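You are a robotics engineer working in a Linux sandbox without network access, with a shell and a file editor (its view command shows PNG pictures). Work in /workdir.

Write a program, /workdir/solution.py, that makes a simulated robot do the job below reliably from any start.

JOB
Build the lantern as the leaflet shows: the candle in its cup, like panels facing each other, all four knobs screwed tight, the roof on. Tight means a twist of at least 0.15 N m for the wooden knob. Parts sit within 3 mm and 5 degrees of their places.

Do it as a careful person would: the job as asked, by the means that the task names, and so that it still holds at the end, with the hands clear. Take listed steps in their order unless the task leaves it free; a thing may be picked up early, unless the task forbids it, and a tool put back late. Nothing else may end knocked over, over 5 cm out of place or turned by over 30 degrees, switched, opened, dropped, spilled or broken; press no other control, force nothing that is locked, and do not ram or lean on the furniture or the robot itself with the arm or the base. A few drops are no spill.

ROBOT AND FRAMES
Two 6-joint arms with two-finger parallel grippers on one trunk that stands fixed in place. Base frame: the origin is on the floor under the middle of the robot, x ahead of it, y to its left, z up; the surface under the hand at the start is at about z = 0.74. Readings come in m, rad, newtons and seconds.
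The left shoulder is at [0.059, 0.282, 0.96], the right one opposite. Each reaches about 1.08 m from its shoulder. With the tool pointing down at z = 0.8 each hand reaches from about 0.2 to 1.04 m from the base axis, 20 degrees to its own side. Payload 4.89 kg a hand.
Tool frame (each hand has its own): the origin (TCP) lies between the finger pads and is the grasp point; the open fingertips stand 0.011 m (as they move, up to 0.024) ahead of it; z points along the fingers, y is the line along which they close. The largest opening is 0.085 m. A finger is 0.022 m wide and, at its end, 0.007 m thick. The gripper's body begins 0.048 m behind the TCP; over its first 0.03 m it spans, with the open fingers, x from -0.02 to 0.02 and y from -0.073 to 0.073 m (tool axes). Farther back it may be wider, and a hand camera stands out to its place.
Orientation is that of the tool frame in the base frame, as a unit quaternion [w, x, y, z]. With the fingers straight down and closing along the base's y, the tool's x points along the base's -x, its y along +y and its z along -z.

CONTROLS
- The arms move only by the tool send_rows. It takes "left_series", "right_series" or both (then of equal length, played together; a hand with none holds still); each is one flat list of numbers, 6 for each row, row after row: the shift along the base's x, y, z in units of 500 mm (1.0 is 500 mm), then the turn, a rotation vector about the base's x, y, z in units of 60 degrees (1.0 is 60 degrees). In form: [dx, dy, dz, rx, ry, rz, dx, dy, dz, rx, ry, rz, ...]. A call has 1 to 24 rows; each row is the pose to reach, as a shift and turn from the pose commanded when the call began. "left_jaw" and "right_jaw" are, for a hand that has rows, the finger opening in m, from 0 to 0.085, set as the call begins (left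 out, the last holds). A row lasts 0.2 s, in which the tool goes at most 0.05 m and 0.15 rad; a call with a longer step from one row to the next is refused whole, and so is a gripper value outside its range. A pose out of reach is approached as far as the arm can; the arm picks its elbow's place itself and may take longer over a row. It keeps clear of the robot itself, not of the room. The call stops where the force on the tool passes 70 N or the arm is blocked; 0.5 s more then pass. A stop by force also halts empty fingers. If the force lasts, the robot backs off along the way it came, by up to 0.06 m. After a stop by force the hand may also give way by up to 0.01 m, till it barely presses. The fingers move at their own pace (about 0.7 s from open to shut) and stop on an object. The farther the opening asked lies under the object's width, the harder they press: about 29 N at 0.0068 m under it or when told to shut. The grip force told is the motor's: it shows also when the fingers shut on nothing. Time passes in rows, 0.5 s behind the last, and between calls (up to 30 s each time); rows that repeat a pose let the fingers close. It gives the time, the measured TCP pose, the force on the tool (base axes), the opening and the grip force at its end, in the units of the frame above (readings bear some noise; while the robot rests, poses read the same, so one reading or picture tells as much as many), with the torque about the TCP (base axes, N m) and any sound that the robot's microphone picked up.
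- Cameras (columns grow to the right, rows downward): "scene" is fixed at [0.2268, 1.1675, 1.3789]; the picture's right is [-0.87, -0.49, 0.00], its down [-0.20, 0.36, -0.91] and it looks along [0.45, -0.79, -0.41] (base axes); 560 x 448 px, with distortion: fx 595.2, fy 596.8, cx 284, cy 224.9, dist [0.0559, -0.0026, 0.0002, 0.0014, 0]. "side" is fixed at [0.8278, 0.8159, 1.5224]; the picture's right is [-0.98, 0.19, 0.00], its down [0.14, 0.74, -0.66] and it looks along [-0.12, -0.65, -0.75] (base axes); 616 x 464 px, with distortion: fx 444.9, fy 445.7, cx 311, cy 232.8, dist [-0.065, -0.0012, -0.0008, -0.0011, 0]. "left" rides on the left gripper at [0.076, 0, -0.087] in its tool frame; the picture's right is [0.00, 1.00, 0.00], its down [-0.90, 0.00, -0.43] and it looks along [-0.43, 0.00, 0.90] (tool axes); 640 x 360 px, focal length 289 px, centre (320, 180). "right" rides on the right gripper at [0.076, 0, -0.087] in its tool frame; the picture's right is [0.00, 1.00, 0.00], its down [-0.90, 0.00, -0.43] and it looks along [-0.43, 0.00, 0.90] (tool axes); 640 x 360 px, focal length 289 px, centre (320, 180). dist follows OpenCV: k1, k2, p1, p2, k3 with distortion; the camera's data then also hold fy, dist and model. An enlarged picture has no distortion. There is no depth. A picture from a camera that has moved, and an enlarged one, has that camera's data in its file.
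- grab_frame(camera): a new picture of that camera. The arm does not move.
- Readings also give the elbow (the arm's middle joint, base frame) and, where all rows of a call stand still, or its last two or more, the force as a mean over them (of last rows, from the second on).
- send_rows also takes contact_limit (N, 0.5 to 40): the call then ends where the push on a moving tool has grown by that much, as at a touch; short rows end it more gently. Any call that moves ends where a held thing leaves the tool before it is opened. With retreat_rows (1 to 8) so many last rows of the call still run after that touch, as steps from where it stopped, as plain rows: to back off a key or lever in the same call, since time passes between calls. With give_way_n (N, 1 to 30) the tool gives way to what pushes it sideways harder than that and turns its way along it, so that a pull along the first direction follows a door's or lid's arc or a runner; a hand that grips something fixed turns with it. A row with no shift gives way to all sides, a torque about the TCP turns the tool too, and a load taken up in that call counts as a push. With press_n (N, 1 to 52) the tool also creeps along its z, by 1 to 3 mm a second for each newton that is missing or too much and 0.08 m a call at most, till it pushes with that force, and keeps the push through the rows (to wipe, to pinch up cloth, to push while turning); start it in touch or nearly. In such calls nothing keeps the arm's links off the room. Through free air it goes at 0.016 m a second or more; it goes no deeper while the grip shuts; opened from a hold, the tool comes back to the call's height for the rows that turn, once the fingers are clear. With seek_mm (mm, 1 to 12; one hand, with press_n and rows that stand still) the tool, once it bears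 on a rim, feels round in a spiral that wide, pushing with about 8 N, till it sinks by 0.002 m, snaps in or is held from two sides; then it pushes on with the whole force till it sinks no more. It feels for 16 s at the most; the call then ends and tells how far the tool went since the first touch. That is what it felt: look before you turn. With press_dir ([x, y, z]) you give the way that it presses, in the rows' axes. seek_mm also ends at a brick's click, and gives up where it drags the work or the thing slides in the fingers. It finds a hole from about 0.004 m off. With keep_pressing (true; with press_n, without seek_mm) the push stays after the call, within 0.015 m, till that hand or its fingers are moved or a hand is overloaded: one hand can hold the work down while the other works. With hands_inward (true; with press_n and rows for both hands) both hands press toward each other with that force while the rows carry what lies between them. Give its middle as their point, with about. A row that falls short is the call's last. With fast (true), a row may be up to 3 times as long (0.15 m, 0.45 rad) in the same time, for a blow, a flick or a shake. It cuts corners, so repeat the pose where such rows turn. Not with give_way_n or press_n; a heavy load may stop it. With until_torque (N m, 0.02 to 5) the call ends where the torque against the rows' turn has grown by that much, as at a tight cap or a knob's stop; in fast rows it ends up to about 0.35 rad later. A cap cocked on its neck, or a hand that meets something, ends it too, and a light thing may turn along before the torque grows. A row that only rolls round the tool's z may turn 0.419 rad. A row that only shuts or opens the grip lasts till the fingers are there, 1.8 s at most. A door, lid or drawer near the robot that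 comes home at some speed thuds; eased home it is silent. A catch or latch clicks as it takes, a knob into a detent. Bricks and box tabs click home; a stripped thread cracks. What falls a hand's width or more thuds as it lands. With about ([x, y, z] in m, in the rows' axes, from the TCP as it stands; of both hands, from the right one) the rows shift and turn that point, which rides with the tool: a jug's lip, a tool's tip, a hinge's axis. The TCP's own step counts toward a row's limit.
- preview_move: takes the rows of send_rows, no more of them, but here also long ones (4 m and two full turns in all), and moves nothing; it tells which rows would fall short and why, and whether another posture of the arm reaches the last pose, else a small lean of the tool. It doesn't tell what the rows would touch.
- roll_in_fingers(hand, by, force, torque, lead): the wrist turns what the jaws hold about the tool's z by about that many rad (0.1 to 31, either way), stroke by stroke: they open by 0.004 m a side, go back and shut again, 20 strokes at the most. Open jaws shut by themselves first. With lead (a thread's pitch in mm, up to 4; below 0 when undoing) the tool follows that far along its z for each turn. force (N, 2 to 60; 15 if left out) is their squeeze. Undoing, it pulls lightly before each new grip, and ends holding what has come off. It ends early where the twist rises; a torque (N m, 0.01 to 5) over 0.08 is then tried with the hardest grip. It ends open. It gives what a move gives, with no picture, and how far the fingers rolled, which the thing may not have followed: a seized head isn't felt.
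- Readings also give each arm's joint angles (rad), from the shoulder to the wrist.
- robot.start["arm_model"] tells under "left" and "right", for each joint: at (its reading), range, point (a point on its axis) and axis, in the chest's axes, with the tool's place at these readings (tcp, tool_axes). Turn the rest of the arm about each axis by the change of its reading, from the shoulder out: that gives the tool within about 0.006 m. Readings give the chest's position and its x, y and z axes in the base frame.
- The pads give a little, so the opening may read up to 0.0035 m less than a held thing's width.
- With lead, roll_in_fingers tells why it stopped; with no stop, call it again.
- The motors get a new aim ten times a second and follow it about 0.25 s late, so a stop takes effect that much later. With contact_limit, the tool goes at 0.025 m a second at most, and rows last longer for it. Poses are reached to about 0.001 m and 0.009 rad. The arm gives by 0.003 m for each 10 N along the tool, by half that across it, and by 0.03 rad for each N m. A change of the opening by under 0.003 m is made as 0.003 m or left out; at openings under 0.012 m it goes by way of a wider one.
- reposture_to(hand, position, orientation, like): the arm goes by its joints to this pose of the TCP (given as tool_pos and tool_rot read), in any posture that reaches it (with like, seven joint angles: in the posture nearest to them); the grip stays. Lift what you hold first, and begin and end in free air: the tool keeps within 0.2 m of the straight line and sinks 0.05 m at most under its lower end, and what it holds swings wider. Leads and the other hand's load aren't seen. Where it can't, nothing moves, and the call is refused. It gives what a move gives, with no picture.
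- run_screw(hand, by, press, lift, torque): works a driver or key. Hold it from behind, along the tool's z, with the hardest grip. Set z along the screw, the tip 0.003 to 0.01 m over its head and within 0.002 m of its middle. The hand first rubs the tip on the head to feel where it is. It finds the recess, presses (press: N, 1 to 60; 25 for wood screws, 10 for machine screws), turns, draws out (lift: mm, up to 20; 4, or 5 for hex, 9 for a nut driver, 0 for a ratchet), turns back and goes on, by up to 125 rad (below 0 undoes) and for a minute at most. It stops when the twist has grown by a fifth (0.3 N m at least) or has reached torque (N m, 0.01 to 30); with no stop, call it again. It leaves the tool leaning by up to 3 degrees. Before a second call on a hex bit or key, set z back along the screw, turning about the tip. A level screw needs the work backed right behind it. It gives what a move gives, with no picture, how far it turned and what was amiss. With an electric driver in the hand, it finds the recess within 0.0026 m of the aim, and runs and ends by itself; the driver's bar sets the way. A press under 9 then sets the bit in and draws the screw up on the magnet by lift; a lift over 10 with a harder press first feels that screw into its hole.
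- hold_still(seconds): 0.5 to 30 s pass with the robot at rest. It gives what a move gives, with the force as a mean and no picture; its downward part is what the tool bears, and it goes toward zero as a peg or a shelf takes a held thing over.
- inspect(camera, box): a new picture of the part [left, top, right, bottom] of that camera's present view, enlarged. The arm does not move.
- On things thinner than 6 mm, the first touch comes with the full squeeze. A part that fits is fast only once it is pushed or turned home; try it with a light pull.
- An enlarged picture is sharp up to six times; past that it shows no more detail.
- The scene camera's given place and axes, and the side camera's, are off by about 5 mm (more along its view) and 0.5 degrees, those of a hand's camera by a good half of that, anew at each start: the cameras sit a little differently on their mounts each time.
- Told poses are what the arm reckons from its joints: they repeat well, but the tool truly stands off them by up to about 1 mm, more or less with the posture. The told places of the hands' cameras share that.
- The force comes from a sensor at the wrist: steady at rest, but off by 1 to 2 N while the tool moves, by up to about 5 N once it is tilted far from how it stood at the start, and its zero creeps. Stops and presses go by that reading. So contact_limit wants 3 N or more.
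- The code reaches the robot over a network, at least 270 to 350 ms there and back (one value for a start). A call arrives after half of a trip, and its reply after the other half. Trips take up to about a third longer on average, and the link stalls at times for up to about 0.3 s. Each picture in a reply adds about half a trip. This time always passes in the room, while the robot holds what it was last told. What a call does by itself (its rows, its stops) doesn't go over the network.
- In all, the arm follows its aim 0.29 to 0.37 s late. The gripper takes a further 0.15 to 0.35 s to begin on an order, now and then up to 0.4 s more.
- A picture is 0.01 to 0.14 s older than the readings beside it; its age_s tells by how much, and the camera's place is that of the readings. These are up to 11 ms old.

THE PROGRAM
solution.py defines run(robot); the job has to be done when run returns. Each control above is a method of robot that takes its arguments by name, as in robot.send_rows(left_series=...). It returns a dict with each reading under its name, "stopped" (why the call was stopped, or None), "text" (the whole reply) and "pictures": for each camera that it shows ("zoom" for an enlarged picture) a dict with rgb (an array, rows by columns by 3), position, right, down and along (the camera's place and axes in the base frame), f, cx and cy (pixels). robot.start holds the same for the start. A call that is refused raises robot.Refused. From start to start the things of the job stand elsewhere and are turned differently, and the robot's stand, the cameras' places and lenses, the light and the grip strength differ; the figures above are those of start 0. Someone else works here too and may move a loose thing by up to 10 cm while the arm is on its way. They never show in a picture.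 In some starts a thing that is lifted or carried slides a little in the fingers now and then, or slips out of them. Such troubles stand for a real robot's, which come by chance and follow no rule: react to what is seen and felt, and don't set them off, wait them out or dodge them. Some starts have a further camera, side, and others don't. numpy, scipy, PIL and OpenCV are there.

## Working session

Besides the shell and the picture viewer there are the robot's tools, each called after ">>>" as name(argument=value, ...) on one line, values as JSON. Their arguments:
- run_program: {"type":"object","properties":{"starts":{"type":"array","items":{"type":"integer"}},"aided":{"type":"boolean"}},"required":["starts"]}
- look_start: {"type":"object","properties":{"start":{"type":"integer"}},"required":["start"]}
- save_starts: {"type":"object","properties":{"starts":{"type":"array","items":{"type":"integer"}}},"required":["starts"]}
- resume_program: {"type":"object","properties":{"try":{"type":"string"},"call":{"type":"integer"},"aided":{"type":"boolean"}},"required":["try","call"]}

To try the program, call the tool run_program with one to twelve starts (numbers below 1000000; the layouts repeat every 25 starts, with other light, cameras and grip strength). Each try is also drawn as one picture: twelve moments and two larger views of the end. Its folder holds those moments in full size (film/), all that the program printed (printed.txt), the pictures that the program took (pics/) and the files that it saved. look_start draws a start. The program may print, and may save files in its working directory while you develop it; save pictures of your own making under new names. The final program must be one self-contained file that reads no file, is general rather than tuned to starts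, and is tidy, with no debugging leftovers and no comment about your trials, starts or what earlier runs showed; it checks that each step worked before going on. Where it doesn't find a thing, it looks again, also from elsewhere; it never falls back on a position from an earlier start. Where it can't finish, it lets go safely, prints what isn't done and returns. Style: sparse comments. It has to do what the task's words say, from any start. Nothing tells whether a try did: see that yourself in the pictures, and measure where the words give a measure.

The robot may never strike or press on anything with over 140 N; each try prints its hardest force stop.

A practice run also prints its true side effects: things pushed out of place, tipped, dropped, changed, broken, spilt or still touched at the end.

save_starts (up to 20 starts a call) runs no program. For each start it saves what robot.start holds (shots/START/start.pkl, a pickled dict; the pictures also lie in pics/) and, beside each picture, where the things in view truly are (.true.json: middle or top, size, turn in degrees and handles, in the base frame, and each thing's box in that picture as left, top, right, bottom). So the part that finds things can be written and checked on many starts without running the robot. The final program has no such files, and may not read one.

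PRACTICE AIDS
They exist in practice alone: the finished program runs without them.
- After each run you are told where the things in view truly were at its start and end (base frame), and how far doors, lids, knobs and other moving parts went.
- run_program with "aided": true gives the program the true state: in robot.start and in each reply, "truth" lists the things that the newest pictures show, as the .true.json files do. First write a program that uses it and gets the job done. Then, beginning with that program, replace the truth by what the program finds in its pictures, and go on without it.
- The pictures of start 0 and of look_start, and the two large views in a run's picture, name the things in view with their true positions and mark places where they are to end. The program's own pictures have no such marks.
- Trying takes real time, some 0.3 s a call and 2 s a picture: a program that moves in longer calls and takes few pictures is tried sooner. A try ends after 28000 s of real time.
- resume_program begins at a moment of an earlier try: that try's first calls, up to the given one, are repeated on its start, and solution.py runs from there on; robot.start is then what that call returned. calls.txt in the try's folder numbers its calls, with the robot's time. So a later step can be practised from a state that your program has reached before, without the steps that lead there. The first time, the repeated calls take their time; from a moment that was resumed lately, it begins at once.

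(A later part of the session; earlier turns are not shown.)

```bash
cd /workdir && cat src/e_arm.py src/f_plan.py
```

```text
# ---------------------------------------------------------------- the arms

SHOULDER = np.array([0.06, 0.42, 0.96])
UPPER_ARM, FOREARM, SIDESTEP, WRIST, TOOL = 0.425, 0.392, 0.134, 0.1, 0.2418
DOWN = rot_y(np.pi)
ROW_UNITS = np.array([0.5] * 3 + [60 * DEG] * 3)
WIDE_OPEN = 0.085
TURN_STEP = 0.5 * DEG


class Trouble(Exception):
    """Things are not as they were thought to be."""


class Arm:
    """The geometry of one arm, with the elbow up."""

    def __init__(self, name):
        self.name = name
        self.side = 1 if name == "left" else -1
        self.mirror = np.array([1, self.side, 1])
        self.shoulder = SHOULDER * self.mirror

    def joints(self, T):
        x, z, position = (T[..., :3, k] * self.mirror for k in (0, 2, 3))
        wrist = position - TOOL * z - SHOULDER
        swing = np.arctan2(wrist[..., 1], wrist[..., 0]) + np.arcsin(SIDESTEP / norm(wrist[..., :2]).clip(SIDESTEP))
        ahead = np.stack([np.cos(swing), np.sin(swing), 0 * swing], -1)
        across = np.cross(UP, ahead)
        link = np.cross(z, across)
        link /= norm(link).clip(1e-9)[..., None]
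        out, up = dot(wrist - WRIST * link, ahead), (wrist - WRIST * link)[..., 2]
        elbow = np.arccos(((out ** 2 + up ** 2 - UPPER_ARM ** 2 - FOREARM ** 2) / (2 * UPPER_ARM * FOREARM)).clip(-1, 1))
        lift = np.arctan2(out, up) - np.arctan2(FOREARM * np.sin(elbow), UPPER_ARM + FOREARM * np.cos(elbow))
        return np.stack([swing, lift, elbow, np.arctan2(-link[..., 2], dot(link, ahead)),
                         np.arccos(-dot(z, across).clip(-1, 1)),
                         np.arctan2(-dot(x, np.cross(link, z)), -dot(x, link))], -1)

    def forward(self, joints):
        """The tool's pose, and points along the forearm and wrist."""
        swing, lift, elbow, pitch, bend, roll = joints
        ahead = np.array([np.cos(swing), np.sin(swing), 0])
        across = np.cross(UP, ahead)
        link = np.cos(pitch) * ahead - np.sin(pitch) * UP
        z = np.sin(bend) * np.cross(across, link) - np.cos(bend) * across
        x = -np.cos(roll) * link - np.sin(roll) * np.cross(link, z)
        steps = [SHOULDER + UPPER_ARM * (np.sin(lift) * ahead + np.cos(lift) * UP)]
        steps += [FOREARM / 8 * (np.sin(lift + elbow) * ahead + np.cos(lift + elbow) * UP)] * 8
        steps += [-SIDESTEP / 3 * across] * 3 + [WRIST / 2 * link] * 2
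        points = np.cumsum(steps, axis=0) * self.mirror
        x, z = x * self.mirror, z * self.mirror
        T = np.eye(4)
        T[:3] = np.c_[x, np.cross(z, x), z, points[-1] + TOOL * z]
        return T, points

    def strain(self, T):
        """0 where a pose is easy, about 1 at the end of a joint's range, infinite beyond."""
        _, _, elbow, _, bend, roll = np.moveaxis(self.joints(T), -1, 0)
        strain = ((35 - elbow / DEG).clip(0) / 24) ** 2 + ((np.abs(roll) - 2.0).clip(0) / 1.2) ** 2
        return np.where((elbow > 10 * DEG) & (np.abs(roll) < 2.97) & (np.sin(bend) > 0.35), strain, np.inf)

    def pulled_in(self, T):
        """The pose, drawn toward the shoulder as far as it takes to reach it."""
        inward = (self.shoulder - T[:3, 3]) * [1, 1, 0]
        options = np.array([shift(*(k * 4 * MM * inward / norm(inward))) @ T for k in range(60)])
        return options[np.argmax(self.joints(options)[:, 2] > 14 * DEG)]

    def sweep(self, A, B):
        """Poses on the way from A (left out) to B, with the joints turning evenly."""
        a, b = self.joints(A), self.joints(B)
        count = int(max(norm(B[:3, 3] - A[:3, 3]) / 0.04, np.abs(b - a).max() / 0.12)) + 1
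        while True:
            poses = [self.forward(a + (b - a) * k / count)[0] for k in range(count + 1)]
            if max(norm(offset(P, Q).reshape(2, 3) / [[0.042], [0.125]]).max() for P, Q in zip(poses, poses[1:])) <= 1:
                return poses[1:]
            count += 1 + count // 8


class Hand(Arm):
    """An arm with its gripper and camera; grip is the held thing's pose in the tool frame."""

    def __init__(self, robot, name):
        super().__init__(name)
        self.robot = robot
        self.mount = MOUNT.copy()
        self.held = self.grip = None
        self.note(robot.start)

    def note(self, reply):
        w, x, y, z = reply[f"{self.name}_tool_rot"]
        self.pose = pose(reply[f"{self.name}_tool_pos"], Rotation.from_quat([x, y, z, w]).as_rotvec())
        self.opening = reply[f"{self.name}_grip_width"]
        self.force = np.array(reply[f"{self.name}_force"])
        self.torque = np.array(reply[f"{self.name}_ft_torque"])
        self.stopped = reply["stopped"]
        if self.held and self.opening < self.held.form.width - min(5 * MM, 0.7 * self.held.form.width):
            lost, self.held = self.held, None
            lost.pose = self.pose @ self.grip
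            raise Trouble(f"the {lost.kind.name} slipped out of the fingers")
        return reply

    def follow(self, poses, jaw=None, **options):
        """Moves through the poses; tells whether it got to the end without a stop."""
        if jaw is not None:
            options[f"{self.name}_jaw"] = float(np.clip(jaw, 0, WIDE_OPEN))
        for k in range(0, len(poses), 22):
            rows = np.ravel([offset(self.pose, T) / ROW_UNITS for T in poses[k:k + 22]])
            self.note(self.robot.send_rows(**{f"{self.name}_series": rows.tolist()}, **options))
            dbg(self, 'rows', len(poses[k:k + 22]), options, poses[k:k + 22][-1])  # dbg
            if self.stopped:
                return False
        return True

    def move(self, poses, **options):
        if not self.follow(poses, **options):
            raise Trouble(f"the {self.name} hand was stopped ({self.stopped})")

    def snapped(self, T):
        """The arm only takes whole millimetre steps along the tool's axes: the nearest such place to T's."""
        return self.pose @ shift(*np.round(apply(inv(self.pose), T[:3, 3]) / MM) * MM)

    def creep(self, position, step=MM, limit=6):
        """Shifts the tool straight to a position in whole steps; tells whether it got there untouched."""
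        poses = [self.snapped(T) for T in line(shift(*self.pose[:3, 3]), shift(*position), 1.01 * step)]
        return self.follow(poses, contact_limit=limit)

    def square_up(self, goal):
        """Turns the tool as in goal, in the whole steps that the arm takes."""
        for _ in range(2):
            turn = np.round(offset(np.eye(4), inv(self.pose) @ goal)[3:] / TURN_STEP * 0.9) * TURN_STEP
            if turn.any():
                level = self.pose @ pose(turn=turn)
                self.move(line(self.pose, level, turn=0.04) + [level])

    def set_jaw(self, opening):
        self.follow([self.pose], jaw=opening)

    def view(self, picture):
        return View(picture, self.mount, self.opening)

    def look(self):
        view = self.view(self.robot.grab_frame(camera=self.name)["pictures"][self.name])
        self.pose = view.tool
        return view

    def enlarge(self, box):
        return self.view(self.robot.inspect(camera=self.name, box=[int(v) for v in box])["pictures"]["zoom"])

    def close_up(self, wide, points):
        """An enlarged picture of these points, from where the wide view was just taken."""
        pixels = wide.project(points).clip(0, wide.size)
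        middle, half = (pixels.max(0) + pixels.min(0)) / 2, np.ptp(pixels, axis=0) / 2 + 8
        half = wide.size * np.clip((half / wide.size).max(), 1 / 10, 1 / 2)
        middle = middle.clip(half, wide.size - half)
        return self.enlarge([*(middle - half), *(middle + half)])

    def calibrate(self):
        """Finds the camera's true place from its view of the open fingers; tells whether that worked."""
        group = fit_pads([self.enlarge(box) for box in ((50, 205, 290, 340), (350, 205, 590, 340))])
        dbg('calibrate', self.name, group[0][0].quality)  # dbg
        if group[0][0].quality > 0.65:
            calibrate(self.mount, [group])
        return group[0][0].quality > 0.65


# ---------------------------------------------------------------- the table and the ways across it

CRUISE = TABLE + 0.17
ARM_RADIUS = 0.062
LIFT = 0.025
ROD_CIRCLE = norm(RODS[0]) * MM
TRAILER = ROD_CIRCLE + 0.08 * np.sqrt(2)


class Thing:
    """Something on the table, in the form that it is seen and held by. Once built in, seat is its pose on the base."""

    def __init__(self, form, T, spread=RESTING):
        self.kind, self.form, self.pose, self.spread = form.role, form, T, spread
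        self.seat, self.tight, self.moves = None, False, 0

    @property
    def shape(self):
        return self.form.shape

    @property
    def fallen(self):
        return lean(self.pose) > 45 * DEG

    def lookalikes(self):
        """Other poses in which it would look much the same from afar, each with the swing that is left open."""
        if self.kind is KNOB:
            place = shift(*apply(self.pose, self.shape.middle)[:2], lowest(self.shape, self.pose))
            return [(place @ rot_z(turn) @ rest, min(period, np.pi) / 2)
                    for rest, period in KNOB.upright + KNOB.tipped for turn in np.arange(0, period, np.pi)]
        return [(self.end_for_end(), 2 * DEG)] * (self.form is FLAT[ARCHED])

    def end_for_end(self):
        return spun(self.pose, self.shape.middle, np.pi * self.pose[:3, 1])


Transfer = collections.namedtuple("Transfer", "hand thing grasp opening target hover cost")


def tilt_cost(T):
    """Nothing for a tool that points down; infinite where it leans too far or its jaws don't close level."""
    tilt = np.arccos((-T[..., 2, 2]).clip(-1, 1))
    return np.where((tilt < 70 * DEG) & (np.abs(T[..., 2, 1]) < 0.2), 1.5 * tilt ** 2 + 0.3 * tilt, np.inf)


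def awkwardness(hand, T, opening, rise):
    """The cost of having the tool at these poses and raising it; infinite where it would touch the table."""
    costs = tilt_cost(T) + np.maximum(hand.strain(T), hand.strain(raised(T, rise)))
    finite = np.isfinite(costs)
    heights = (T[finite][:, 2, :3] @ gripper(round(opening / MM)).vertices.T).min(1) + T[finite][:, 2, 3]
    costs[finite] += np.where(heights < TABLE + 1.2 * MM, np.inf, 0)
    return costs


def rim_points(vertices):
    """Points round the shadow of a convex body on the table."""
    corners = vertices[ConvexHull(vertices[:, :2]).vertices, :2]
    corners = corners[::1 + len(corners) // 13]
    return np.vstack([np.linspace(a, b, 1 + int(norm(b - a) / 0.01), endpoint=False) for a, b in loop(corners)])


def heading_vector(angle):
    return np.stack([np.cos(angle), np.sin(angle)], -1)


def drawn(states, rod, bearing, distance):
    """Where the base (x, y, heading) gets when one rod is raised and led off at a bearing: the far corner trails."""
    facing = states[..., 2] + (rod + 0.5) * np.pi / 2
    swing = bearing - 2 * np.arctan(np.tan(bearing / 2) * np.exp(-distance / TRAILER))
    middle = (states[..., :2] + ROD_CIRCLE * (heading_vector(facing) - heading_vector(facing + swing))
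              + distance[..., None] * heading_vector(facing + bearing))
    return np.concatenate([middle, (states[..., 2] + swing)[..., None]], -1)


class Scene:
    def __init__(self):
        self.things = []
        self.corners = None

    def all(self, *kinds):
        return [thing for thing in self.things if thing.kind in kinds]

    def loose(self, *kinds):
        return [thing for thing in self.all(*kinds) if thing.seat is None]

    def built(self, *kinds):
        return [thing for thing in self.all(*kinds) if thing.seat is not None]

    def lacks(self, kind):
        return kind.count - len(self.all(kind))

    def has_room_for(self, thing):
        """Whether a thing can be there beside the others; parts may sit in the rack and in the lantern."""
        hosts = self.all(LEAFLET) + self.all(RACK) * (thing.kind in PANELS)
        if thing.spread is PERCHED:
            hosts += [part for part in self.all(BASE) + self.built(CUP, POST, FRAME) if part.kind is not thing.kind]
        return all(gap(thing.shape, thing.pose, *body) > -4 * MM for body in self.bodies(*hosts))

    @property
    def base(self):
        return self.all(BASE)[0]

    def put(self, thing, T):
        thing.pose = T
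        for part in self.things:
            if thing.kind is BASE and part.seat is not None:
                part.pose = T @ part.seat

    def seat(self, thing, seat, seen):
        """Counts a part as built in; a knob keeps the turn that it was seen with."""
        thing.seat = seat @ rot_z(heading(inv(self.base.pose @ seat) @ seen) * (thing.kind is KNOB))
        thing.pose = self.base.pose @ thing.seat

    def bodies(self, *without):
        return [(thing.shape, thing.pose) for thing in self.things if thing not in without]

    def clearance(self, hand, T, opening, bodies, load=None):
        """The room round the arm at tool pose T, and round its load (a shape and its grip)."""
        shape = gripper(round(max(opening, 0) / MM))
        if lowest(shape, T) < TABLE + 1.2 * MM:
            return -1.0
        points = hand.forward(hand.joints(T))[1]
        points = points[points[:, 2] < TABLE + 0.22 + ARM_RADIUS]
        least = min([lowest(load[0], T @ load[1]) - TABLE if load else 1, 0.03, *(points[:, 2] - TABLE - ARM_RADIUS)])
        for body in bodies:
            least = min(least, gap(shape, T, *body))
            if load:
                least = min(least, gap(load[0], T @ load[1], *body))
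            if len(points):
                least = min(least, body[0].distance(apply(inv(body[1]), points)).min() - ARM_RADIUS)
        return least

    def room_along(self, hand, poses, opening, bodies, load=None, needed=0.0):
        if not np.isfinite(hand.strain(np.array(poses))).all():
            return -1.0
        least = 1.0
        for T in poses:
            least = min(least, self.clearance(hand, T, opening, bodies, load))
            if least < needed:
                break
        return least

    def room_at(self, spots, bodies, berth=0.0):
        """How far these places on the table are from its edge and from the bodies, tall ones given a berth."""
        room = np.minimum(spots[..., :2] - self.corners[0], self.corners[1] - spots[..., :2]).min(-1)
        for shape, T in bodies:
            room = np.minimum(room, outside(footprint(shape, T), spots) - berth * (highest(shape, T) - TABLE))
        return room

    def detour(self, hand, sweep, bodies, load):
        """The sweep, bent so that its load passes over bare table rather than over other things."""
        middles = np.array([apply(T @ load[1], load[0].middle) for T in sweep])
        a, b, t = middles[0], middles[-1], np.linspace(0, 1, len(sweep))[:, None]
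        bows = grid(0.32, 0.08)[:, None]
        ways = (a + (b - a) * t * t * (3 - 2 * t) + 3 * t * (1 - t) * ((1 - t) * bows[:, None] + t * bows)).reshape(-1, len(t), 3)
        size = norm(load[0].vertices[:, :2]).max() + 0.04
        reach = norm(CELLS[..., :2] - hand.shoulder[:2]) - max(0.85, *norm(middles[:, :2] - hand.shoulder[:2]))
        toll = 1 + 10 * (1 - self.room_at(CELLS, bodies) / size).clip(0, 1.5) + 500 * reach.clip(0)
        tolls = ndimage.map_coordinates(toll, np.moveaxis(ways[..., :2] - CELLS[0, 0, :2], -1, 0) / CELL, order=0, cval=50)
        way = ways[(norm(np.diff(ways, axis=1)) * (tolls[:, 1:] + tolls[:, :-1])).sum(1).argmin()]
        return [shift(*(place - middle)[:2]) @ T for place, middle, T in zip(way, middles, sweep)]

    def route(self, hand, start, goal, opening, bodies, load=None, tries=40, careful=False):
        """Poses that lead up, over everything and down to the goal, or None; a careful route is slow and may detour."""
        ends = min(self.clearance(hand, T, opening, bodies, load) for T in (start, goal))
        needed = min(0.012, 0.6 * ends) if ends > 0 else ends - MM
        shapes = [(gripper(round(max(opening, 0) / MM)), np.eye(4))] + [load] * bool(load)
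        rises = [max(0, CRUISE - min(lowest(shape, T @ grip) for shape, grip in shapes)) for T in (start, goal)]
        direct = norm(goal[:3, 3] - start[:3, 3]) < 0.05
        dice = np.random.default_rng(0)
        for attempt in range(tries):
            noise = dice.normal(size=(2, 6)) * [0.025, 0.025, 0.01, 0.2, 0.2, 0.2] * (attempt > 3)
            first, last = (hand.pulled_in(moved(raised(T, rise + 0.025 * (attempt % 4)), twist))
                           for T, rise, twist in zip((start, goal), (0, 0) if direct and not attempt else rises, noise))
            if not np.isfinite(hand.strain(np.array([first, last]))).all():
                continue
            sweeps = [hand.sweep(first, last)]
            if careful and len(sweeps[0]) > 2 and attempt < 4:
                sweeps.insert(0, self.detour(hand, subdivided([first] + sweeps[0], 0.013, 0.05), bodies, load))
            for sweep in sweeps:
                poses = line(start, first) + sweep + line(last, goal)
                fine = subdivided([start] + poses, 0.015, 0.06)
                if self.room_along(hand, fine, opening, bodies, load, needed) >= needed:
                    return fine if careful else poses
        return None

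    def standoff(self, hand, thing, grasp):
        """Where the hand waits over a thing, with the fingers clear of it."""
        T = thing.pose @ grasp
        return hand.pulled_in(raised(T, min(0.075, highest(thing.shape, thing.pose) - T[2, 3] + 0.05)))

    def room_to_take(self, hand, thing, grasp):
        """The least room on the way down to a thing and up with it, and the opening to come with."""
        T, others = thing.pose @ grasp, self.bodies(thing)
        room = self.room_along(hand, [T, raised(T, LIFT)], thing.form.width, others, needed=MM)
        if room < MM:
            return room, 0.0
        way = line(self.standoff(hand, thing, grasp), T, 0.012)[::-1]
        options = []
        for spare in (0.016, 0.009):
            opening = thing.form.width + spare
            own = min(gap(gripper(round(opening / MM)), P, thing.shape, thing.pose) for P in way)
            options.append((min(room, self.room_along(hand, way, opening, others, needed=MM), 3 * own - 4 * MM,
                                0.6 * spare), opening))
        return max(options)

    def room_to_leave(self, hand, thing, grasp, target, hover):
        T = target @ grasp
        way = [T] + line(T, raised(T, hover), 0.015)
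        return self.room_along(hand, way, thing.form.width + 0.008, self.bodies(thing), needed=0.7 * MM)

    def plan(self, hands, thing, targets, hover, upright=False, surcharge=None, patience=400):
        """The best way for one hand to take a thing straight to one of the target poses, or None."""
        kind, options = thing.form, []
        for hand in hands:
            picks = thing.pose @ kind.grasps
            costs = kind.costs + awkwardness(hand, picks, kind.width, LIFT)
            costs += 0.03 * np.abs(hand.joints(picks)[:, 5] - hand.joints(hand.pose)[5])
            usable = np.flatnonzero(np.isfinite(costs))
            places = np.array(targets)[:, None] @ kind.grasps[usable]
            total = costs[usable] + awkwardness(hand, places, kind.width, hover) + 0.03 * np.abs(hand.joints(places)[..., 5])
            total[upright & (places[..., 2, 2] > -0.999)] = np.inf
            options += [(total[t, g], hand, usable[g], t) for t, g in zip(*np.nonzero(np.isfinite(total)))]
        best = None
        taking = functools.cache(lambda hand, g: self.room_to_take(hand, thing, kind.grasps[g]))
        for cost, hand, g, t in sorted(options, key=lambda option: option[0]):
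            if patience < 0 or (best and cost > best.cost - 0.1):
                break
            room, opening = taking(hand, g)
            if room < MM:
                continue
            patience -= 1 + 5 * bool(best)
            grasp, target = kind.grasps[g], targets[t]
            cost += 0.6 * max(0, 1 - room / 0.009)
            if (best and cost > best.cost) or self.room_to_leave(hand, thing, grasp, target, hover) < 0.7 * MM:
                continue
            patience -= 10
            if self.route(hand, raised(thing.pose @ grasp, LIFT), raised(target @ grasp, hover), kind.width,
                          self.bodies(thing), (thing.shape, inv(grasp)), tries=10):
                best = Transfer(hand, thing, grasp, opening, target, hover, cost)
        return best

    def free_spots(self, thing, rest, hands, keep_out=()):
        """Roomy places on the table within easy reach of one of the hands, the handiest first."""
        size = norm(apply(rest, thing.shape.vertices)[:, :2]).max()
        spots = CELLS[::5, ::5].reshape(-1, 3)
        room = self.room_at(spots, self.bodies(thing) + list(keep_out), 0.2)
        reach = np.min([norm(spots[:, :2] - hand.shoulder[:2]) for hand in hands], axis=0)
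        wanted = size + (0.1 if thing.fallen else 0.04)
        costs = norm(spots - thing.pose[:3, 3]) + 3 * (reach - 0.8).clip(0) + 6 * (wanted - room).clip(0)
        chosen = []
        for spot in spots[[k for k in np.argsort(costs) if room[k] > size + 0.005 and reach[k] < 0.89]]:
            if all(norm(spot - other) > 0.05 for other in chosen):
                chosen.append(spot)
        return chosen[:14]

    def stretch(self, hands, states):
        """How hard it is to build on a base at these states (x, y, heading)."""
        rods = states[..., None, :2] + ROD_CIRCLE * heading_vector(states[..., 2:] + np.arange(0.5, 4) * np.pi / 2)
        rack = self.all(RACK)[0].pose[:3, 3]
        near, far = (norm(rods - hand.shoulder[:2]).max(-1) for hand in sorted(hands, key=lambda h: norm(h.shoulder - rack)))
        overhang = self.corners[0][0] + 0.02 - rods[..., 0].min(-1)
        return sum((excess.clip(0) / 0.015) ** 2 for excess in (near - 0.86, far - 0.875, overhang))

    def base_ways(self, hands):
        """Ways for the base to where both hands can work on it, the best first, by a beam search over straight pulls.

        Each is a list of pulls (a rod and the base's states) and the things that are in its way."""
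        here = np.r_[self.base.pose[:2, 3], heading(self.base.pose)]
        things = [t for t in self.things if t.seat is None and t.kind not in (BASE, *PANELS)]
        rims = [np.vstack([rim_points(apply(t.pose, solid)) for solid in t.shape.solids]) for t in things]
        points, firsts = np.vstack(rims).astype(np.float32), np.cumsum([0] + [len(rim) for rim in rims[:-1]])
        fixed = np.array([t.kind in (RACK, LEAFLET) for t in things])

        def rooms(states):
            states = states.astype(np.float32)
            x, y = np.moveaxis(points - states[..., None, :2], -1, 0)
            c, s = np.cos(states[..., 2:]), np.sin(states[..., 2:])
            return np.minimum.reduceat(np.maximum(np.abs(c * x + s * y), np.abs(c * y - s * x)), firsts, -1) - 0.08

        def crowding(room):
            return 0.5 * (1 - room / 0.035).clip(0, 1).sum(-1)

        needed = np.minimum(np.where(fixed, 0.009, 0.014), rooms(here) - 1.5 * MM)
        rod, bearing, distance = np.meshgrid(range(4), np.arange(-90, 91, 15) * DEG, np.arange(1, 7) * 0.015, indexing="ij")
        beam = [(0.0, here, [], np.zeros(len(things), bool))]
        ways = [(self.stretch(hands, here) + crowding(rooms(here)), [], beam[0][3])]
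        for _ in range(6):
            options = []
            for spent, state, pulls, moved_aside in beam:
                states = drawn(state, rod, bearing, distance)
                room = rooms(states)
                hit = np.logical_or.accumulate(room < needed, axis=2) | moved_aside
                held_at = state[:2] + ROD_CIRCLE * heading_vector(state[2] + (rod + 0.5) * np.pi / 2)
                reach = np.min([norm(held_at - hand.shoulder[:2]) for hand in hands], axis=0)
                costs = (spent + 0.3 + distance * (2 + np.abs(bearing)) + 12 * (reach - 0.88).clip(0)
                         + 99 * (states[..., 0] < self.corners[0][0] + 0.06))
                stretch, toll = self.stretch(hands, states), hit @ np.where(fixed, 99, 1)
                finals = costs + toll + stretch + crowding(np.where(hit, 1, room))
                promise = costs + toll + 0.15 * np.sqrt(stretch)
                for k in {*np.argsort(promise, axis=None)[:40], finals.argmin()}:
                    k = np.unravel_index(k, promise.shape)
                    way = pulls + [(k[0], np.vstack([state, states[k[:2]][:k[2] + 1]]))]
                    options.append((promise[k], costs[k], states[k], way, hit[k]))
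                    ways.append((finals[k], way, hit[k]))
            cells = {}
            for _, *node in sorted(options, key=lambda option: option[0]):
                cells.setdefault((*np.round(node[1] / [0.012, 0.012, 0.12]), *node[3]), node)
            beam = list(cells.values())[:90]
        return [(pulls, [t for t, in_way in zip(things, hit) if in_way])
                for cost, pulls, hit in sorted(ways, key=lambda way: way[0]) if cost < 99]

    def plan_base(self, hands):
        """The next pull on the base as hand, grasp and poses, then the whole way and what is in it; None if it stays."""
        tried = set()
        for pulls, blockers in self.base_ways(hands):
            if not pulls or len(tried) > 40:
                return None
            poses = [np.array([shift(x, y, self.base.pose[2, 3]) @ rot_z(a) for x, y, a in states]) for _, states in pulls]
            if pulls[0][1].tobytes() not in tried:
                tried.add(pulls[0][1].tobytes())
                carrier = self.base_carrier(hands, pulls[0][0], poses[0], self.bodies(self.base, *blockers))
                if carrier:
                    return *carrier, poses[0], np.vstack(poses), blockers
        return None

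    def base_carrier(self, hands, rod, poses, bodies):
        own = norm(BASE.grasps[:, :2, 3] - RODS[rod] * MM) < 0.03
        options = []
        for hand in hands:
            tools = poses[:, None] @ BASE.grasps[own]
            costs = BASE.costs[own] + (hand.strain(tools) + 2 * tilt_cost(tools)).max(0)
            costs[np.abs(np.diff(hand.joints(tools)[..., 5], axis=0)).max(0) > 1] = np.inf
            options += [(cost, hand, grasp) for cost, grasp in zip(costs, BASE.grasps[own]) if cost < 3]
        for _, hand, grasp in sorted(options, key=lambda option: option[0])[:30]:
            if (self.room_to_take(hand, self.base, grasp)[0] > 3 * MM
                    and self.room_along(hand, list(poses @ grasp), 0.016, bodies) > 8 * MM):
                return hand, grasp
        return None
```

```bash
cd /workdir && sed -n 1,330p src/g_job.py
```

```text
# ---------------------------------------------------------------- the job

PARKING = np.array([0.45, 0.42, 1.1])
# Where the left hand looks from: x, y, its turn and its forward tilt in degrees.
LOOKOUTS = ((0.62, 0.40, 0, 0), (0.80, 0.50, -70, 0), (0.80, 0.30, -70, 0), (0.77, 0.10, -70, 0), (0.78, 0.12, 0, 35),
            (0.77, 0.05, 70, 0), (0.80, 0.25, 70, 0), (0.82, 0.45, 70, 0), (0.80, 0.42, -20, 35))
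SLID = np.array([0.004, 0.002, 0.008, 0.01, 0.01, 0.02])
SWUNG = np.array([0.008, 0.002, 0.008, 0.02, 0.08, 0.02])
IN_PLACE = np.array([0.001, 0.001, 0.0006, 0.002, 0.002, 0.01])
SEATED = np.array([0.002, 0.002, 0.003, 0.01, 0.01, 0.05])
TIGHT, THREAD_PITCH, KNOB_HOLD = 0.25, 1.0, 0.031
SURE, LIKELY = 0.36, 0.26
SETBACKS = 4
UPRIGHT = np.array([rot_z(turn * DEG) for turn in range(0, 360, 15)])

POST_FOOT = BOARD - 4
FRAME_FOOT = POST_FOOT + POST_LENGTH
FRAME_TOP = FRAME_FOOT + FRAME_HEIGHT
SIDES = [rot_z(k * np.pi / 2) @ site(0, RODS[0, 1], BOARD) for k in range(4)]
# For each kind, in the leaflet's order: its seats in the base's frame, how far above a seat (mm) it meets a rim,
# and the kind that it fits into.
Step = collections.namedtuple("Step", "seats rims host")
STEPS = {CUP: Step([site(z=BOARD - 4)], [4], BASE),
         CANDLE: Step([site(z=BOARD)], [14], CUP),
         POST: Step([site(x, y, POST_FOOT) for x, y in RODS], [ROD_TOP - POST_FOOT, 4], BASE),
         ARCHED: Step(SIDES, [FRAME_FOOT - BOARD], POST),
         CROSSED: Step(SIDES, [FRAME_FOOT - BOARD], POST),
         FRAME: Step([site(z=FRAME_FOOT)], [ROD_TOP - FRAME_FOOT], BASE),
         KNOB: Step([site(x, y, FRAME_TOP) for x, y in RODS], [ROD_TOP - FRAME_TOP], BASE),
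         ROOF: Step([site(z=FRAME_TOP - 7)], [7], FRAME)}
PROBES = sorted(box(range(-2, 3), range(-2, 3), [0]) * MM, key=norm)[:13]
GROOVE_PROBES = box([0], (0, 0.5, -0.5, 1, -1), [0]) * MM


def leeway(rim):
    """How far a part's height may be misjudged before it is unclear on which side of a rim it is."""
    return np.clip(0.6 * rim, 2.4 * MM, 7.5 * MM)


class GivingUp(Exception):
    """The job cannot be finished."""


class Builder:
    def __init__(self, robot):
        self.robot = robot
        self.hands = [Hand(robot, name) for name in HANDS]
        self.calibrated = set()
        self.scene = Scene()
        self.rounds = -1
        self.last_seen = []

    # ------------------------------------------------ getting about

    def park(self, hand):
        goal = shift(*PARKING * hand.mirror) @ DOWN
        if norm(goal[:3, 3] - hand.pose[:3, 3]) > 0.02:
            self.drive(hand, goal)

    def drive(self, hand, goal, jaw=None):
        load = (hand.held.shape, hand.grip) if hand.held else None
        opening = hand.opening if jaw is None else max(jaw, hand.opening)
        poses = self.scene.route(hand, hand.pose, goal, opening, self.scene.bodies(hand.held), load,
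                                 careful=bool(load))
        if not poses:
            raise Trouble(f"the {hand.name} hand finds no clear way")
        hand.move(poses, jaw=jaw)

    def travel(self, hand, goal, jaw=None):
        for other in self.hands:
            if other is not hand:
                self.park(other)
        self.drive(hand, goal, jaw)

    # ------------------------------------------------ looking

    def look_round(self, sway):
        views = []
        for hand in self.hands:
            for x, y, turn, tilt in LOOKOUTS:
                self.travel(hand, shift(x - 0.02 * abs(sway), y * hand.side, 1.05)
                            @ rot_z((turn + 25 * sway) * hand.side * DEG) @ rot_y(-tilt * DEG) @ DOWN, WIDE_OPEN)
                views.append(hand.look())
                if hand not in self.calibrated and hand.calibrate():
                    self.calibrated.add(hand)
        return views

    def survey(self):
        """Finds the base and everything that is not built in yet."""
        for _ in range(3):
            self.rounds += 1
            missing = self.take_stock(Survey(self.look_round((self.rounds + 1) % 3 - 1)))
            if not missing:
                return
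            print("Not found yet:", ", ".join(missing))
        for kind in (BASE, RACK, self.due()):
            if kind and not self.scene.loose(kind):
                raise GivingUp(f"the {kind.name} cannot be found")

    def due(self):
        return next((kind for kind in STEPS if len(self.scene.built(kind)) < kind.count), None)

    def take_stock(self, survey):
        """Rebuilds the scene from a survey; gives the names of what is missing."""
        scene = self.scene
        scene.corners = survey.corners if scene.corners is None else scene.corners
        self.last_seen += scene.loose(*STEPS)
        built = scene.built(*STEPS)
        scene.things = scene.all(LEAFLET, RACK) + (scene.all(BASE) + built if built else [])
        if built:
            views = clear_views(survey.views, scene.base.pose[:3, 3], [], 12) or survey.views
            self.measure_lantern(views[::-1][:8], 0.11, 45 * DEG, least=0.2)
        kinds = LEAFLET, BASE, RACK, ARCHED, CROSSED, FRAME, ROOF, CUP, POST, CANDLE, KNOB
        for look, least in ((self.standing, SURE), (self.on_lantern, SURE), (self.toppled, SURE), (self.perched, LIKELY)):
            for kind in filter(scene.lacks, kinds):
                found, survey.candidates[kind] = survey.candidates[kind] + look(survey, kind), []
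                for merit, thing in sorted(found, key=lambda pair: -pair[0]):
                    if scene.lacks(kind) and scene.has_room_for(thing):
                        if merit > least:
                            scene.things.append(thing)
                        else:
                            survey.candidates[kind].append((merit, thing))
                        if merit > 0.1: dbg('  found', kind.name, thing.pose, look.__name__, round(merit, 2))  # dbg
        for candle in scene.loose(CANDLE):
            if candle.fallen:
                candle.pose = flame_first(survey.views, candle.pose, scene.bodies(candle))
        missing = list(filter(scene.lacks, kinds))
        self.last_seen = [thing for thing in self.last_seen if thing.kind in missing]
        return [kind.name for kind in missing]

    def standing(self, survey, kind):
        """Things that may be of this kind and stand as at the start, each with its score."""
        scene = self.scene
        if kind is RACK:
            return [(np.mean([0] + [merit for merit, _ in self.panels_in(survey, fit.pose)]) + 0.1, Thing(kind, fit.pose))
                    for fit in survey.search(FULL_RACK, FULL_RACK.upright, scene.bodies(), 6)]
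        if kind in PANELS:
            return [pair for rack in scene.all(RACK) for pair in self.panels_in(survey, rack.pose) if pair[1].kind is kind]
        return [(fit.score, Thing(kind, fit.pose))
                for fit in survey.search(kind, kind.upright, scene.bodies(), 3 + 2 * scene.lacks(kind))]

    def on_lantern(self, survey, kind):
        """The same for the open seats, if it is this kind's turn."""
        scene, found = self.scene, []
        if scene.all(BASE) and kind is self.due():
            for seat in self.open_seats(kind)[::len(kind.turns)]:
                views = clear_views(survey.views, (scene.base.pose @ seat)[:3, 3] + kind.shape.height * UP, []) or survey.views
                fit, seated = self.fit_seat(views, kind, seat, scene.bodies())
                thing = Thing(kind, fit.pose, PERCHED)
                if seated or kind is KNOB:
                    scene.seat(thing, seat, fit.pose)
                found.append((score(views, kind, fit, scene.bodies()) - 0.08, thing))
        return found

    def toppled(self, survey, kind):
        """The same for things that have fallen on the table."""
        ways = [(kind, kind.upright), (FLAT[kind], FLAT[kind].tipped)] if kind in PANELS else [(kind, kind.tipped)]
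        return [(fit.score, Thing(form, fit.pose))
                for form, rests in ways for fit in survey.search(form, rests, self.scene.bodies(), 6)]

    def perched(self, survey, kind):
        """The same for things that have come to rest on others, near where they were last or may be now."""
        hints = [lost for lost in self.last_seen[::-1] if lost.kind is kind
                 and all(norm(lost.pose[:3, 3] - twin.pose[:3, 3]) > 0.01 for twin in self.scene.all(kind))][:1]
        hints += [thing for _, thing in survey.candidates[kind] if hints and thing.spread is RESTING][:1]
        return [(fit.score, Thing(form, fit.pose, PERCHED)) for hint in hints for form in {kind, FLAT.get(kind, kind)}
                for fit in survey.search_near(form, apply(hint.pose, hint.shape.middle), self.scene.bodies())]

    def panels_in(self, survey, rack):
        """For each slot of a rack, the panel that suits it best and its score."""
        found = []
        for slot in SLOTS:
            others = [body for body in self.scene.bodies() if body[0] is not ARCHED.shape and body[0] is not RACK.shape]
            others += [(RACK.shape, rack)] + [(ARCHED.shape, rack @ other) for other in SLOTS if other is not slot]
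            views = clear_views(survey.views, (rack @ slot @ site(z=PANEL_HEIGHT))[:3, 3], others)
            if views:
                fit = locate(views, ARCHED.shape, rack @ slot, 3 * MM, 0, others)
                match, kind = max(((colour_match(views, kind, fit.pose, others), kind) for kind in PANELS),
                                  key=lambda pair: pair[0])
                dbg('  slot', kind.name, fit.pose, round(fit.quality, 2), round(match, 2))  # dbg
                found.append((1.25 * fit.quality * np.sqrt(match), Thing(kind, fit.pose)))
        return found

    def surroundings(self, *without):
        """All that may hide something, held things included."""
        return (self.scene.bodies(*without, *(hand.held for hand in self.hands))
                + [(hand.held.shape, hand.pose @ hand.grip) for hand in self.hands if hand.held])

    def measure(self, views, thing, reach=6 * MM, swing=4 * DEG):
        """Finds a thing anew near where it was; tells how far it was off."""
        others = self.surroundings(thing)
        swing *= bool(thing.shape.period) or thing.fallen
        fit = locate(views, thing.shape, thing.pose, reach, swing, others, thing.spread)
        for T, swing in thing.lookalikes():
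            rival = locate(views, thing.shape, T, reach, swing, others, thing.spread)
            dbg('  flipped', round(fit.quality, 2), round(rival.quality, 2))  # dbg
            fit = rival if rival.quality > 1.08 * fit.quality else fit
        change = offset(thing.pose, fit.pose)
        dbg('  measure', thing.kind.name, fit.pose, change, 'q %.2f n %d' % (fit.quality, fit.count))  # dbg
        dbg_draw('measure', views, [(thing.shape, fit.pose)], others)  # dbg
        if fit.quality < (0.3 if norm(change[:3]) < 2.5 * MM else 0.45) or fit.count < 25:
            raise Trouble(f"the {thing.kind.name} is not where it was")
        self.scene.put(thing, fit.pose)
        return norm(change[:3]) + norm(change[3:]) * max(0.04, thing.shape.radius)

    def measure_lantern(self, views, reach=5 * MM, swing=2 * DEG, slack=0.0, least=0.28):
        """Finds the base anew, with all that is built on it; a shift under slack is put down to a poor view."""
        scene = self.scene
        parts = scene.built(FRAME, KNOB, ROOF) or scene.built(*STEPS)
        whole = joined([(BASE.shape, np.eye(4))] + [(part.shape, part.seat) for part in parts])
        others = self.surroundings(scene.base, *parts)
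        upright = shift(*scene.base.pose[:2, 3], TABLE) @ rot_z(heading(scene.base.pose))
        fit = locate(views, whole, upright, reach, swing, others)
        change = norm(fit.pose[:2, 3] - upright[:2, 3])
        dbg('  lantern', fit.pose, offset(scene.base.pose, fit.pose), 'q %.2f n %d' % (fit.quality, fit.count))  # dbg
        dbg_draw('lantern', views, [(whole, fit.pose)], others)  # dbg
        if fit.quality < least + 0.1 * (change > 2.5 * MM) or fit.count < 25:
            raise Trouble("the lantern is not where it was")
        if change > slack:
            scene.put(scene.base, fit.pose)

    def measure_grip(self, hand, views):
        """Finds how the held thing sits in the fingers."""
        thing, views = hand.held, [view.in_tool() for view in views]
        slid = [Fit(views, thing.shape, shift(x * MM, 0, z * MM) @ hand.grip, SLID, reach=1.2 * MM, prior=hand.grip)
                for x in (-2.3, 0, 2.3) for z in range(-12, 13, 2)]
        fit = max(slid, key=lambda fit: fit.quality - 0.04 * (norm(offset(hand.grip, fit.pose)[:3]) > 2.5 * MM))
        swings = [rot_y(angle * DEG) @ hand.grip for angle in range(-20, 21, 2)]
        swung = best_guess(views, thing.shape, swings, grid(14 * MM, MM, (1, 0, 0), (0, 0, 1)), MM, [])[0]
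        swung = Fit(views, thing.shape, swung, SWUNG)
        if swung.quality > 1.15 * fit.quality:
            fit = swung
        dbg('  grip', thing.kind.name, offset(hand.grip, fit.pose), 'q %.2f %.2f n %d' % (fit.quality, swung.quality, fit.count))  # dbg
        dbg_draw('grip', views[::-1], [(thing.shape, fit.pose)], [])  # dbg
        if fit.quality > 0.25:
            hand.grip = fit.pose

    # ------------------------------------------------ taking and setting down

    def close_in(self, hand, thing, grasp, opening):
        """Goes over a thing and looks at it; tells whether it lies as was thought."""
        self.travel(hand, self.scene.standoff(hand, thing, grasp), opening)
        view, swing = hand.look(), 4 * DEG
        if thing.kind is KNOB:
            view, swing = hand.close_up(view, apply(thing.pose, thing.shape.vertices)), thing.shape.period / 2
        return self.measure([view], thing, swing=swing) < 4 * MM

    def take(self, hand, thing, grasp, lift=LIFT):
        goal = thing.pose @ grasp
        hand.follow(line(hand.pose, goal, 0.01), contact_limit=6)
        if norm(hand.pose[:3, 3] - goal[:3, 3]) > 5 * MM:
            raise Trouble(f"the fingers met something on their way to the {thing.kind.name}")
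        hand.set_jaw(0)
        dbg('  width', hand.opening)  # dbg
        if not -4.5 * MM < hand.opening - thing.form.width < (5 if thing.fallen else 2.5) * MM:
            raise Trouble(f"the fingers did not get the {thing.kind.name}")
        hand.held, hand.grip = thing, inv(hand.pose) @ thing.pose
        centred = inv(grasp)
        hand.grip = moved(hand.grip, offset(hand.grip, centred) * [0, 1, 0, 1, 0, 1])
        hand.move(line(hand.pose, raised(hand.pose, lift), 0.008))

    def release(self, hand, rise):
        thing = hand.held
        self.scene.put(thing, hand.pose @ hand.grip)
        hand.held = None
        hand.set_jaw(thing.form.width + 0.009)
        if thing.form is not thing.kind:
            hand.move(line(hand.pose, hand.pose @ shift(z=-0.016), 0.005))
        hand.move(line(hand.pose, hand.pulled_in(raised(hand.pose, rise)), 0.02))

    def set_down(self, hand, target, anyhow=False):
        """Puts the held thing on the table, or a panel back into the rack; anyhow lets go even where it rests too high."""
        thing = hand.held
        rims = [RACK_DEPTH] if thing.kind in PANELS and lowest(thing.shape, target) > TABLE + 3 * MM else []
        self.travel(hand, hand.pulled_in(raised(target @ inv(hand.grip), 0.03 + sum(rims) * MM)))
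        self.measure_grip(hand, [hand.look()])
        hand.move(line(hand.pose, raised(target @ inv(hand.grip), 0.022 + sum(rims) * MM), 0.008, 0.04))
        hand.square_up(target @ inv(hand.grip))
        if not self.slide_in(hand, target, rims) and not anyhow:
            raise Trouble(f"the {thing.kind.name} does not come to rest as it should")
        self.release(hand, 0.05)
        self.scene.put(thing, target)
        if not thing.fallen:
            thing.form = thing.kind

    def carry(self, thing, planner):
        """Picks a thing up by the planner's choice, planning anew if a close look shows it lying otherwise."""
        for _ in range(4):
            plan = planner()
            if not plan:
                raise Trouble(f"no way is clear to move the {thing.kind.name}")
            dbg('plan', thing.kind.name, plan.hand.name, thing.pose @ plan.grasp, '->', plan.target @ plan.grasp, round(plan.cost, 2))  # dbg
            if self.close_in(plan.hand, thing, plan.grasp, plan.opening):
                self.take(plan.hand, thing, plan.grasp)
                return plan
        raise Trouble(f"the {thing.kind.name} is not seen clearly")

    def plan_aside(self, thing, keep_out=(), then=None, rests=UPRIGHT):
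        """A transfer to one of the rests at a free place on the table, from which the next transfer can be planned."""
        scene, start = self.scene, thing.pose
        for spot in scene.free_spots(thing, rests[0], self.hands, keep_out):
            plan = scene.plan(self.hands, thing, shift(*spot) @ rests, 0.03, patience=100)
            if plan and then:
                thing.pose = plan.target
                plan = then() and plan
                thing.pose = start
            if plan:
                return plan
        return None

    def plan_righting(self, thing):
        """A transfer that stands a fallen thing up, or else one that lays it ready for that."""
        def standing_up():
            x, y, _ = apply(thing.pose, thing.shape.middle)
            return self.scene.plan(self.hands, thing, shift(x, y, TABLE) @ UPRIGHT, 0.03, patience=50)

        lying = thing.form.tipped[0][0] @ thing.form.turns
        ways = [(None, UPRIGHT)] + [(standing_up, rot_z(turn * DEG) @ lying) for turn in (0, 180, 45, -45, 90, -90)]
        poses = [thing.pose] + [thing.end_for_end()] * (thing.form in (POST, FLAT[CROSSED]))
        for (then, rests), thing.pose in itertools.product(ways, poses):
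            plan = self.plan_aside(thing, then=then, rests=rests)
            if plan:
                return plan
        return None

    # ------------------------------------------------ the base

    def position_base(self):
```

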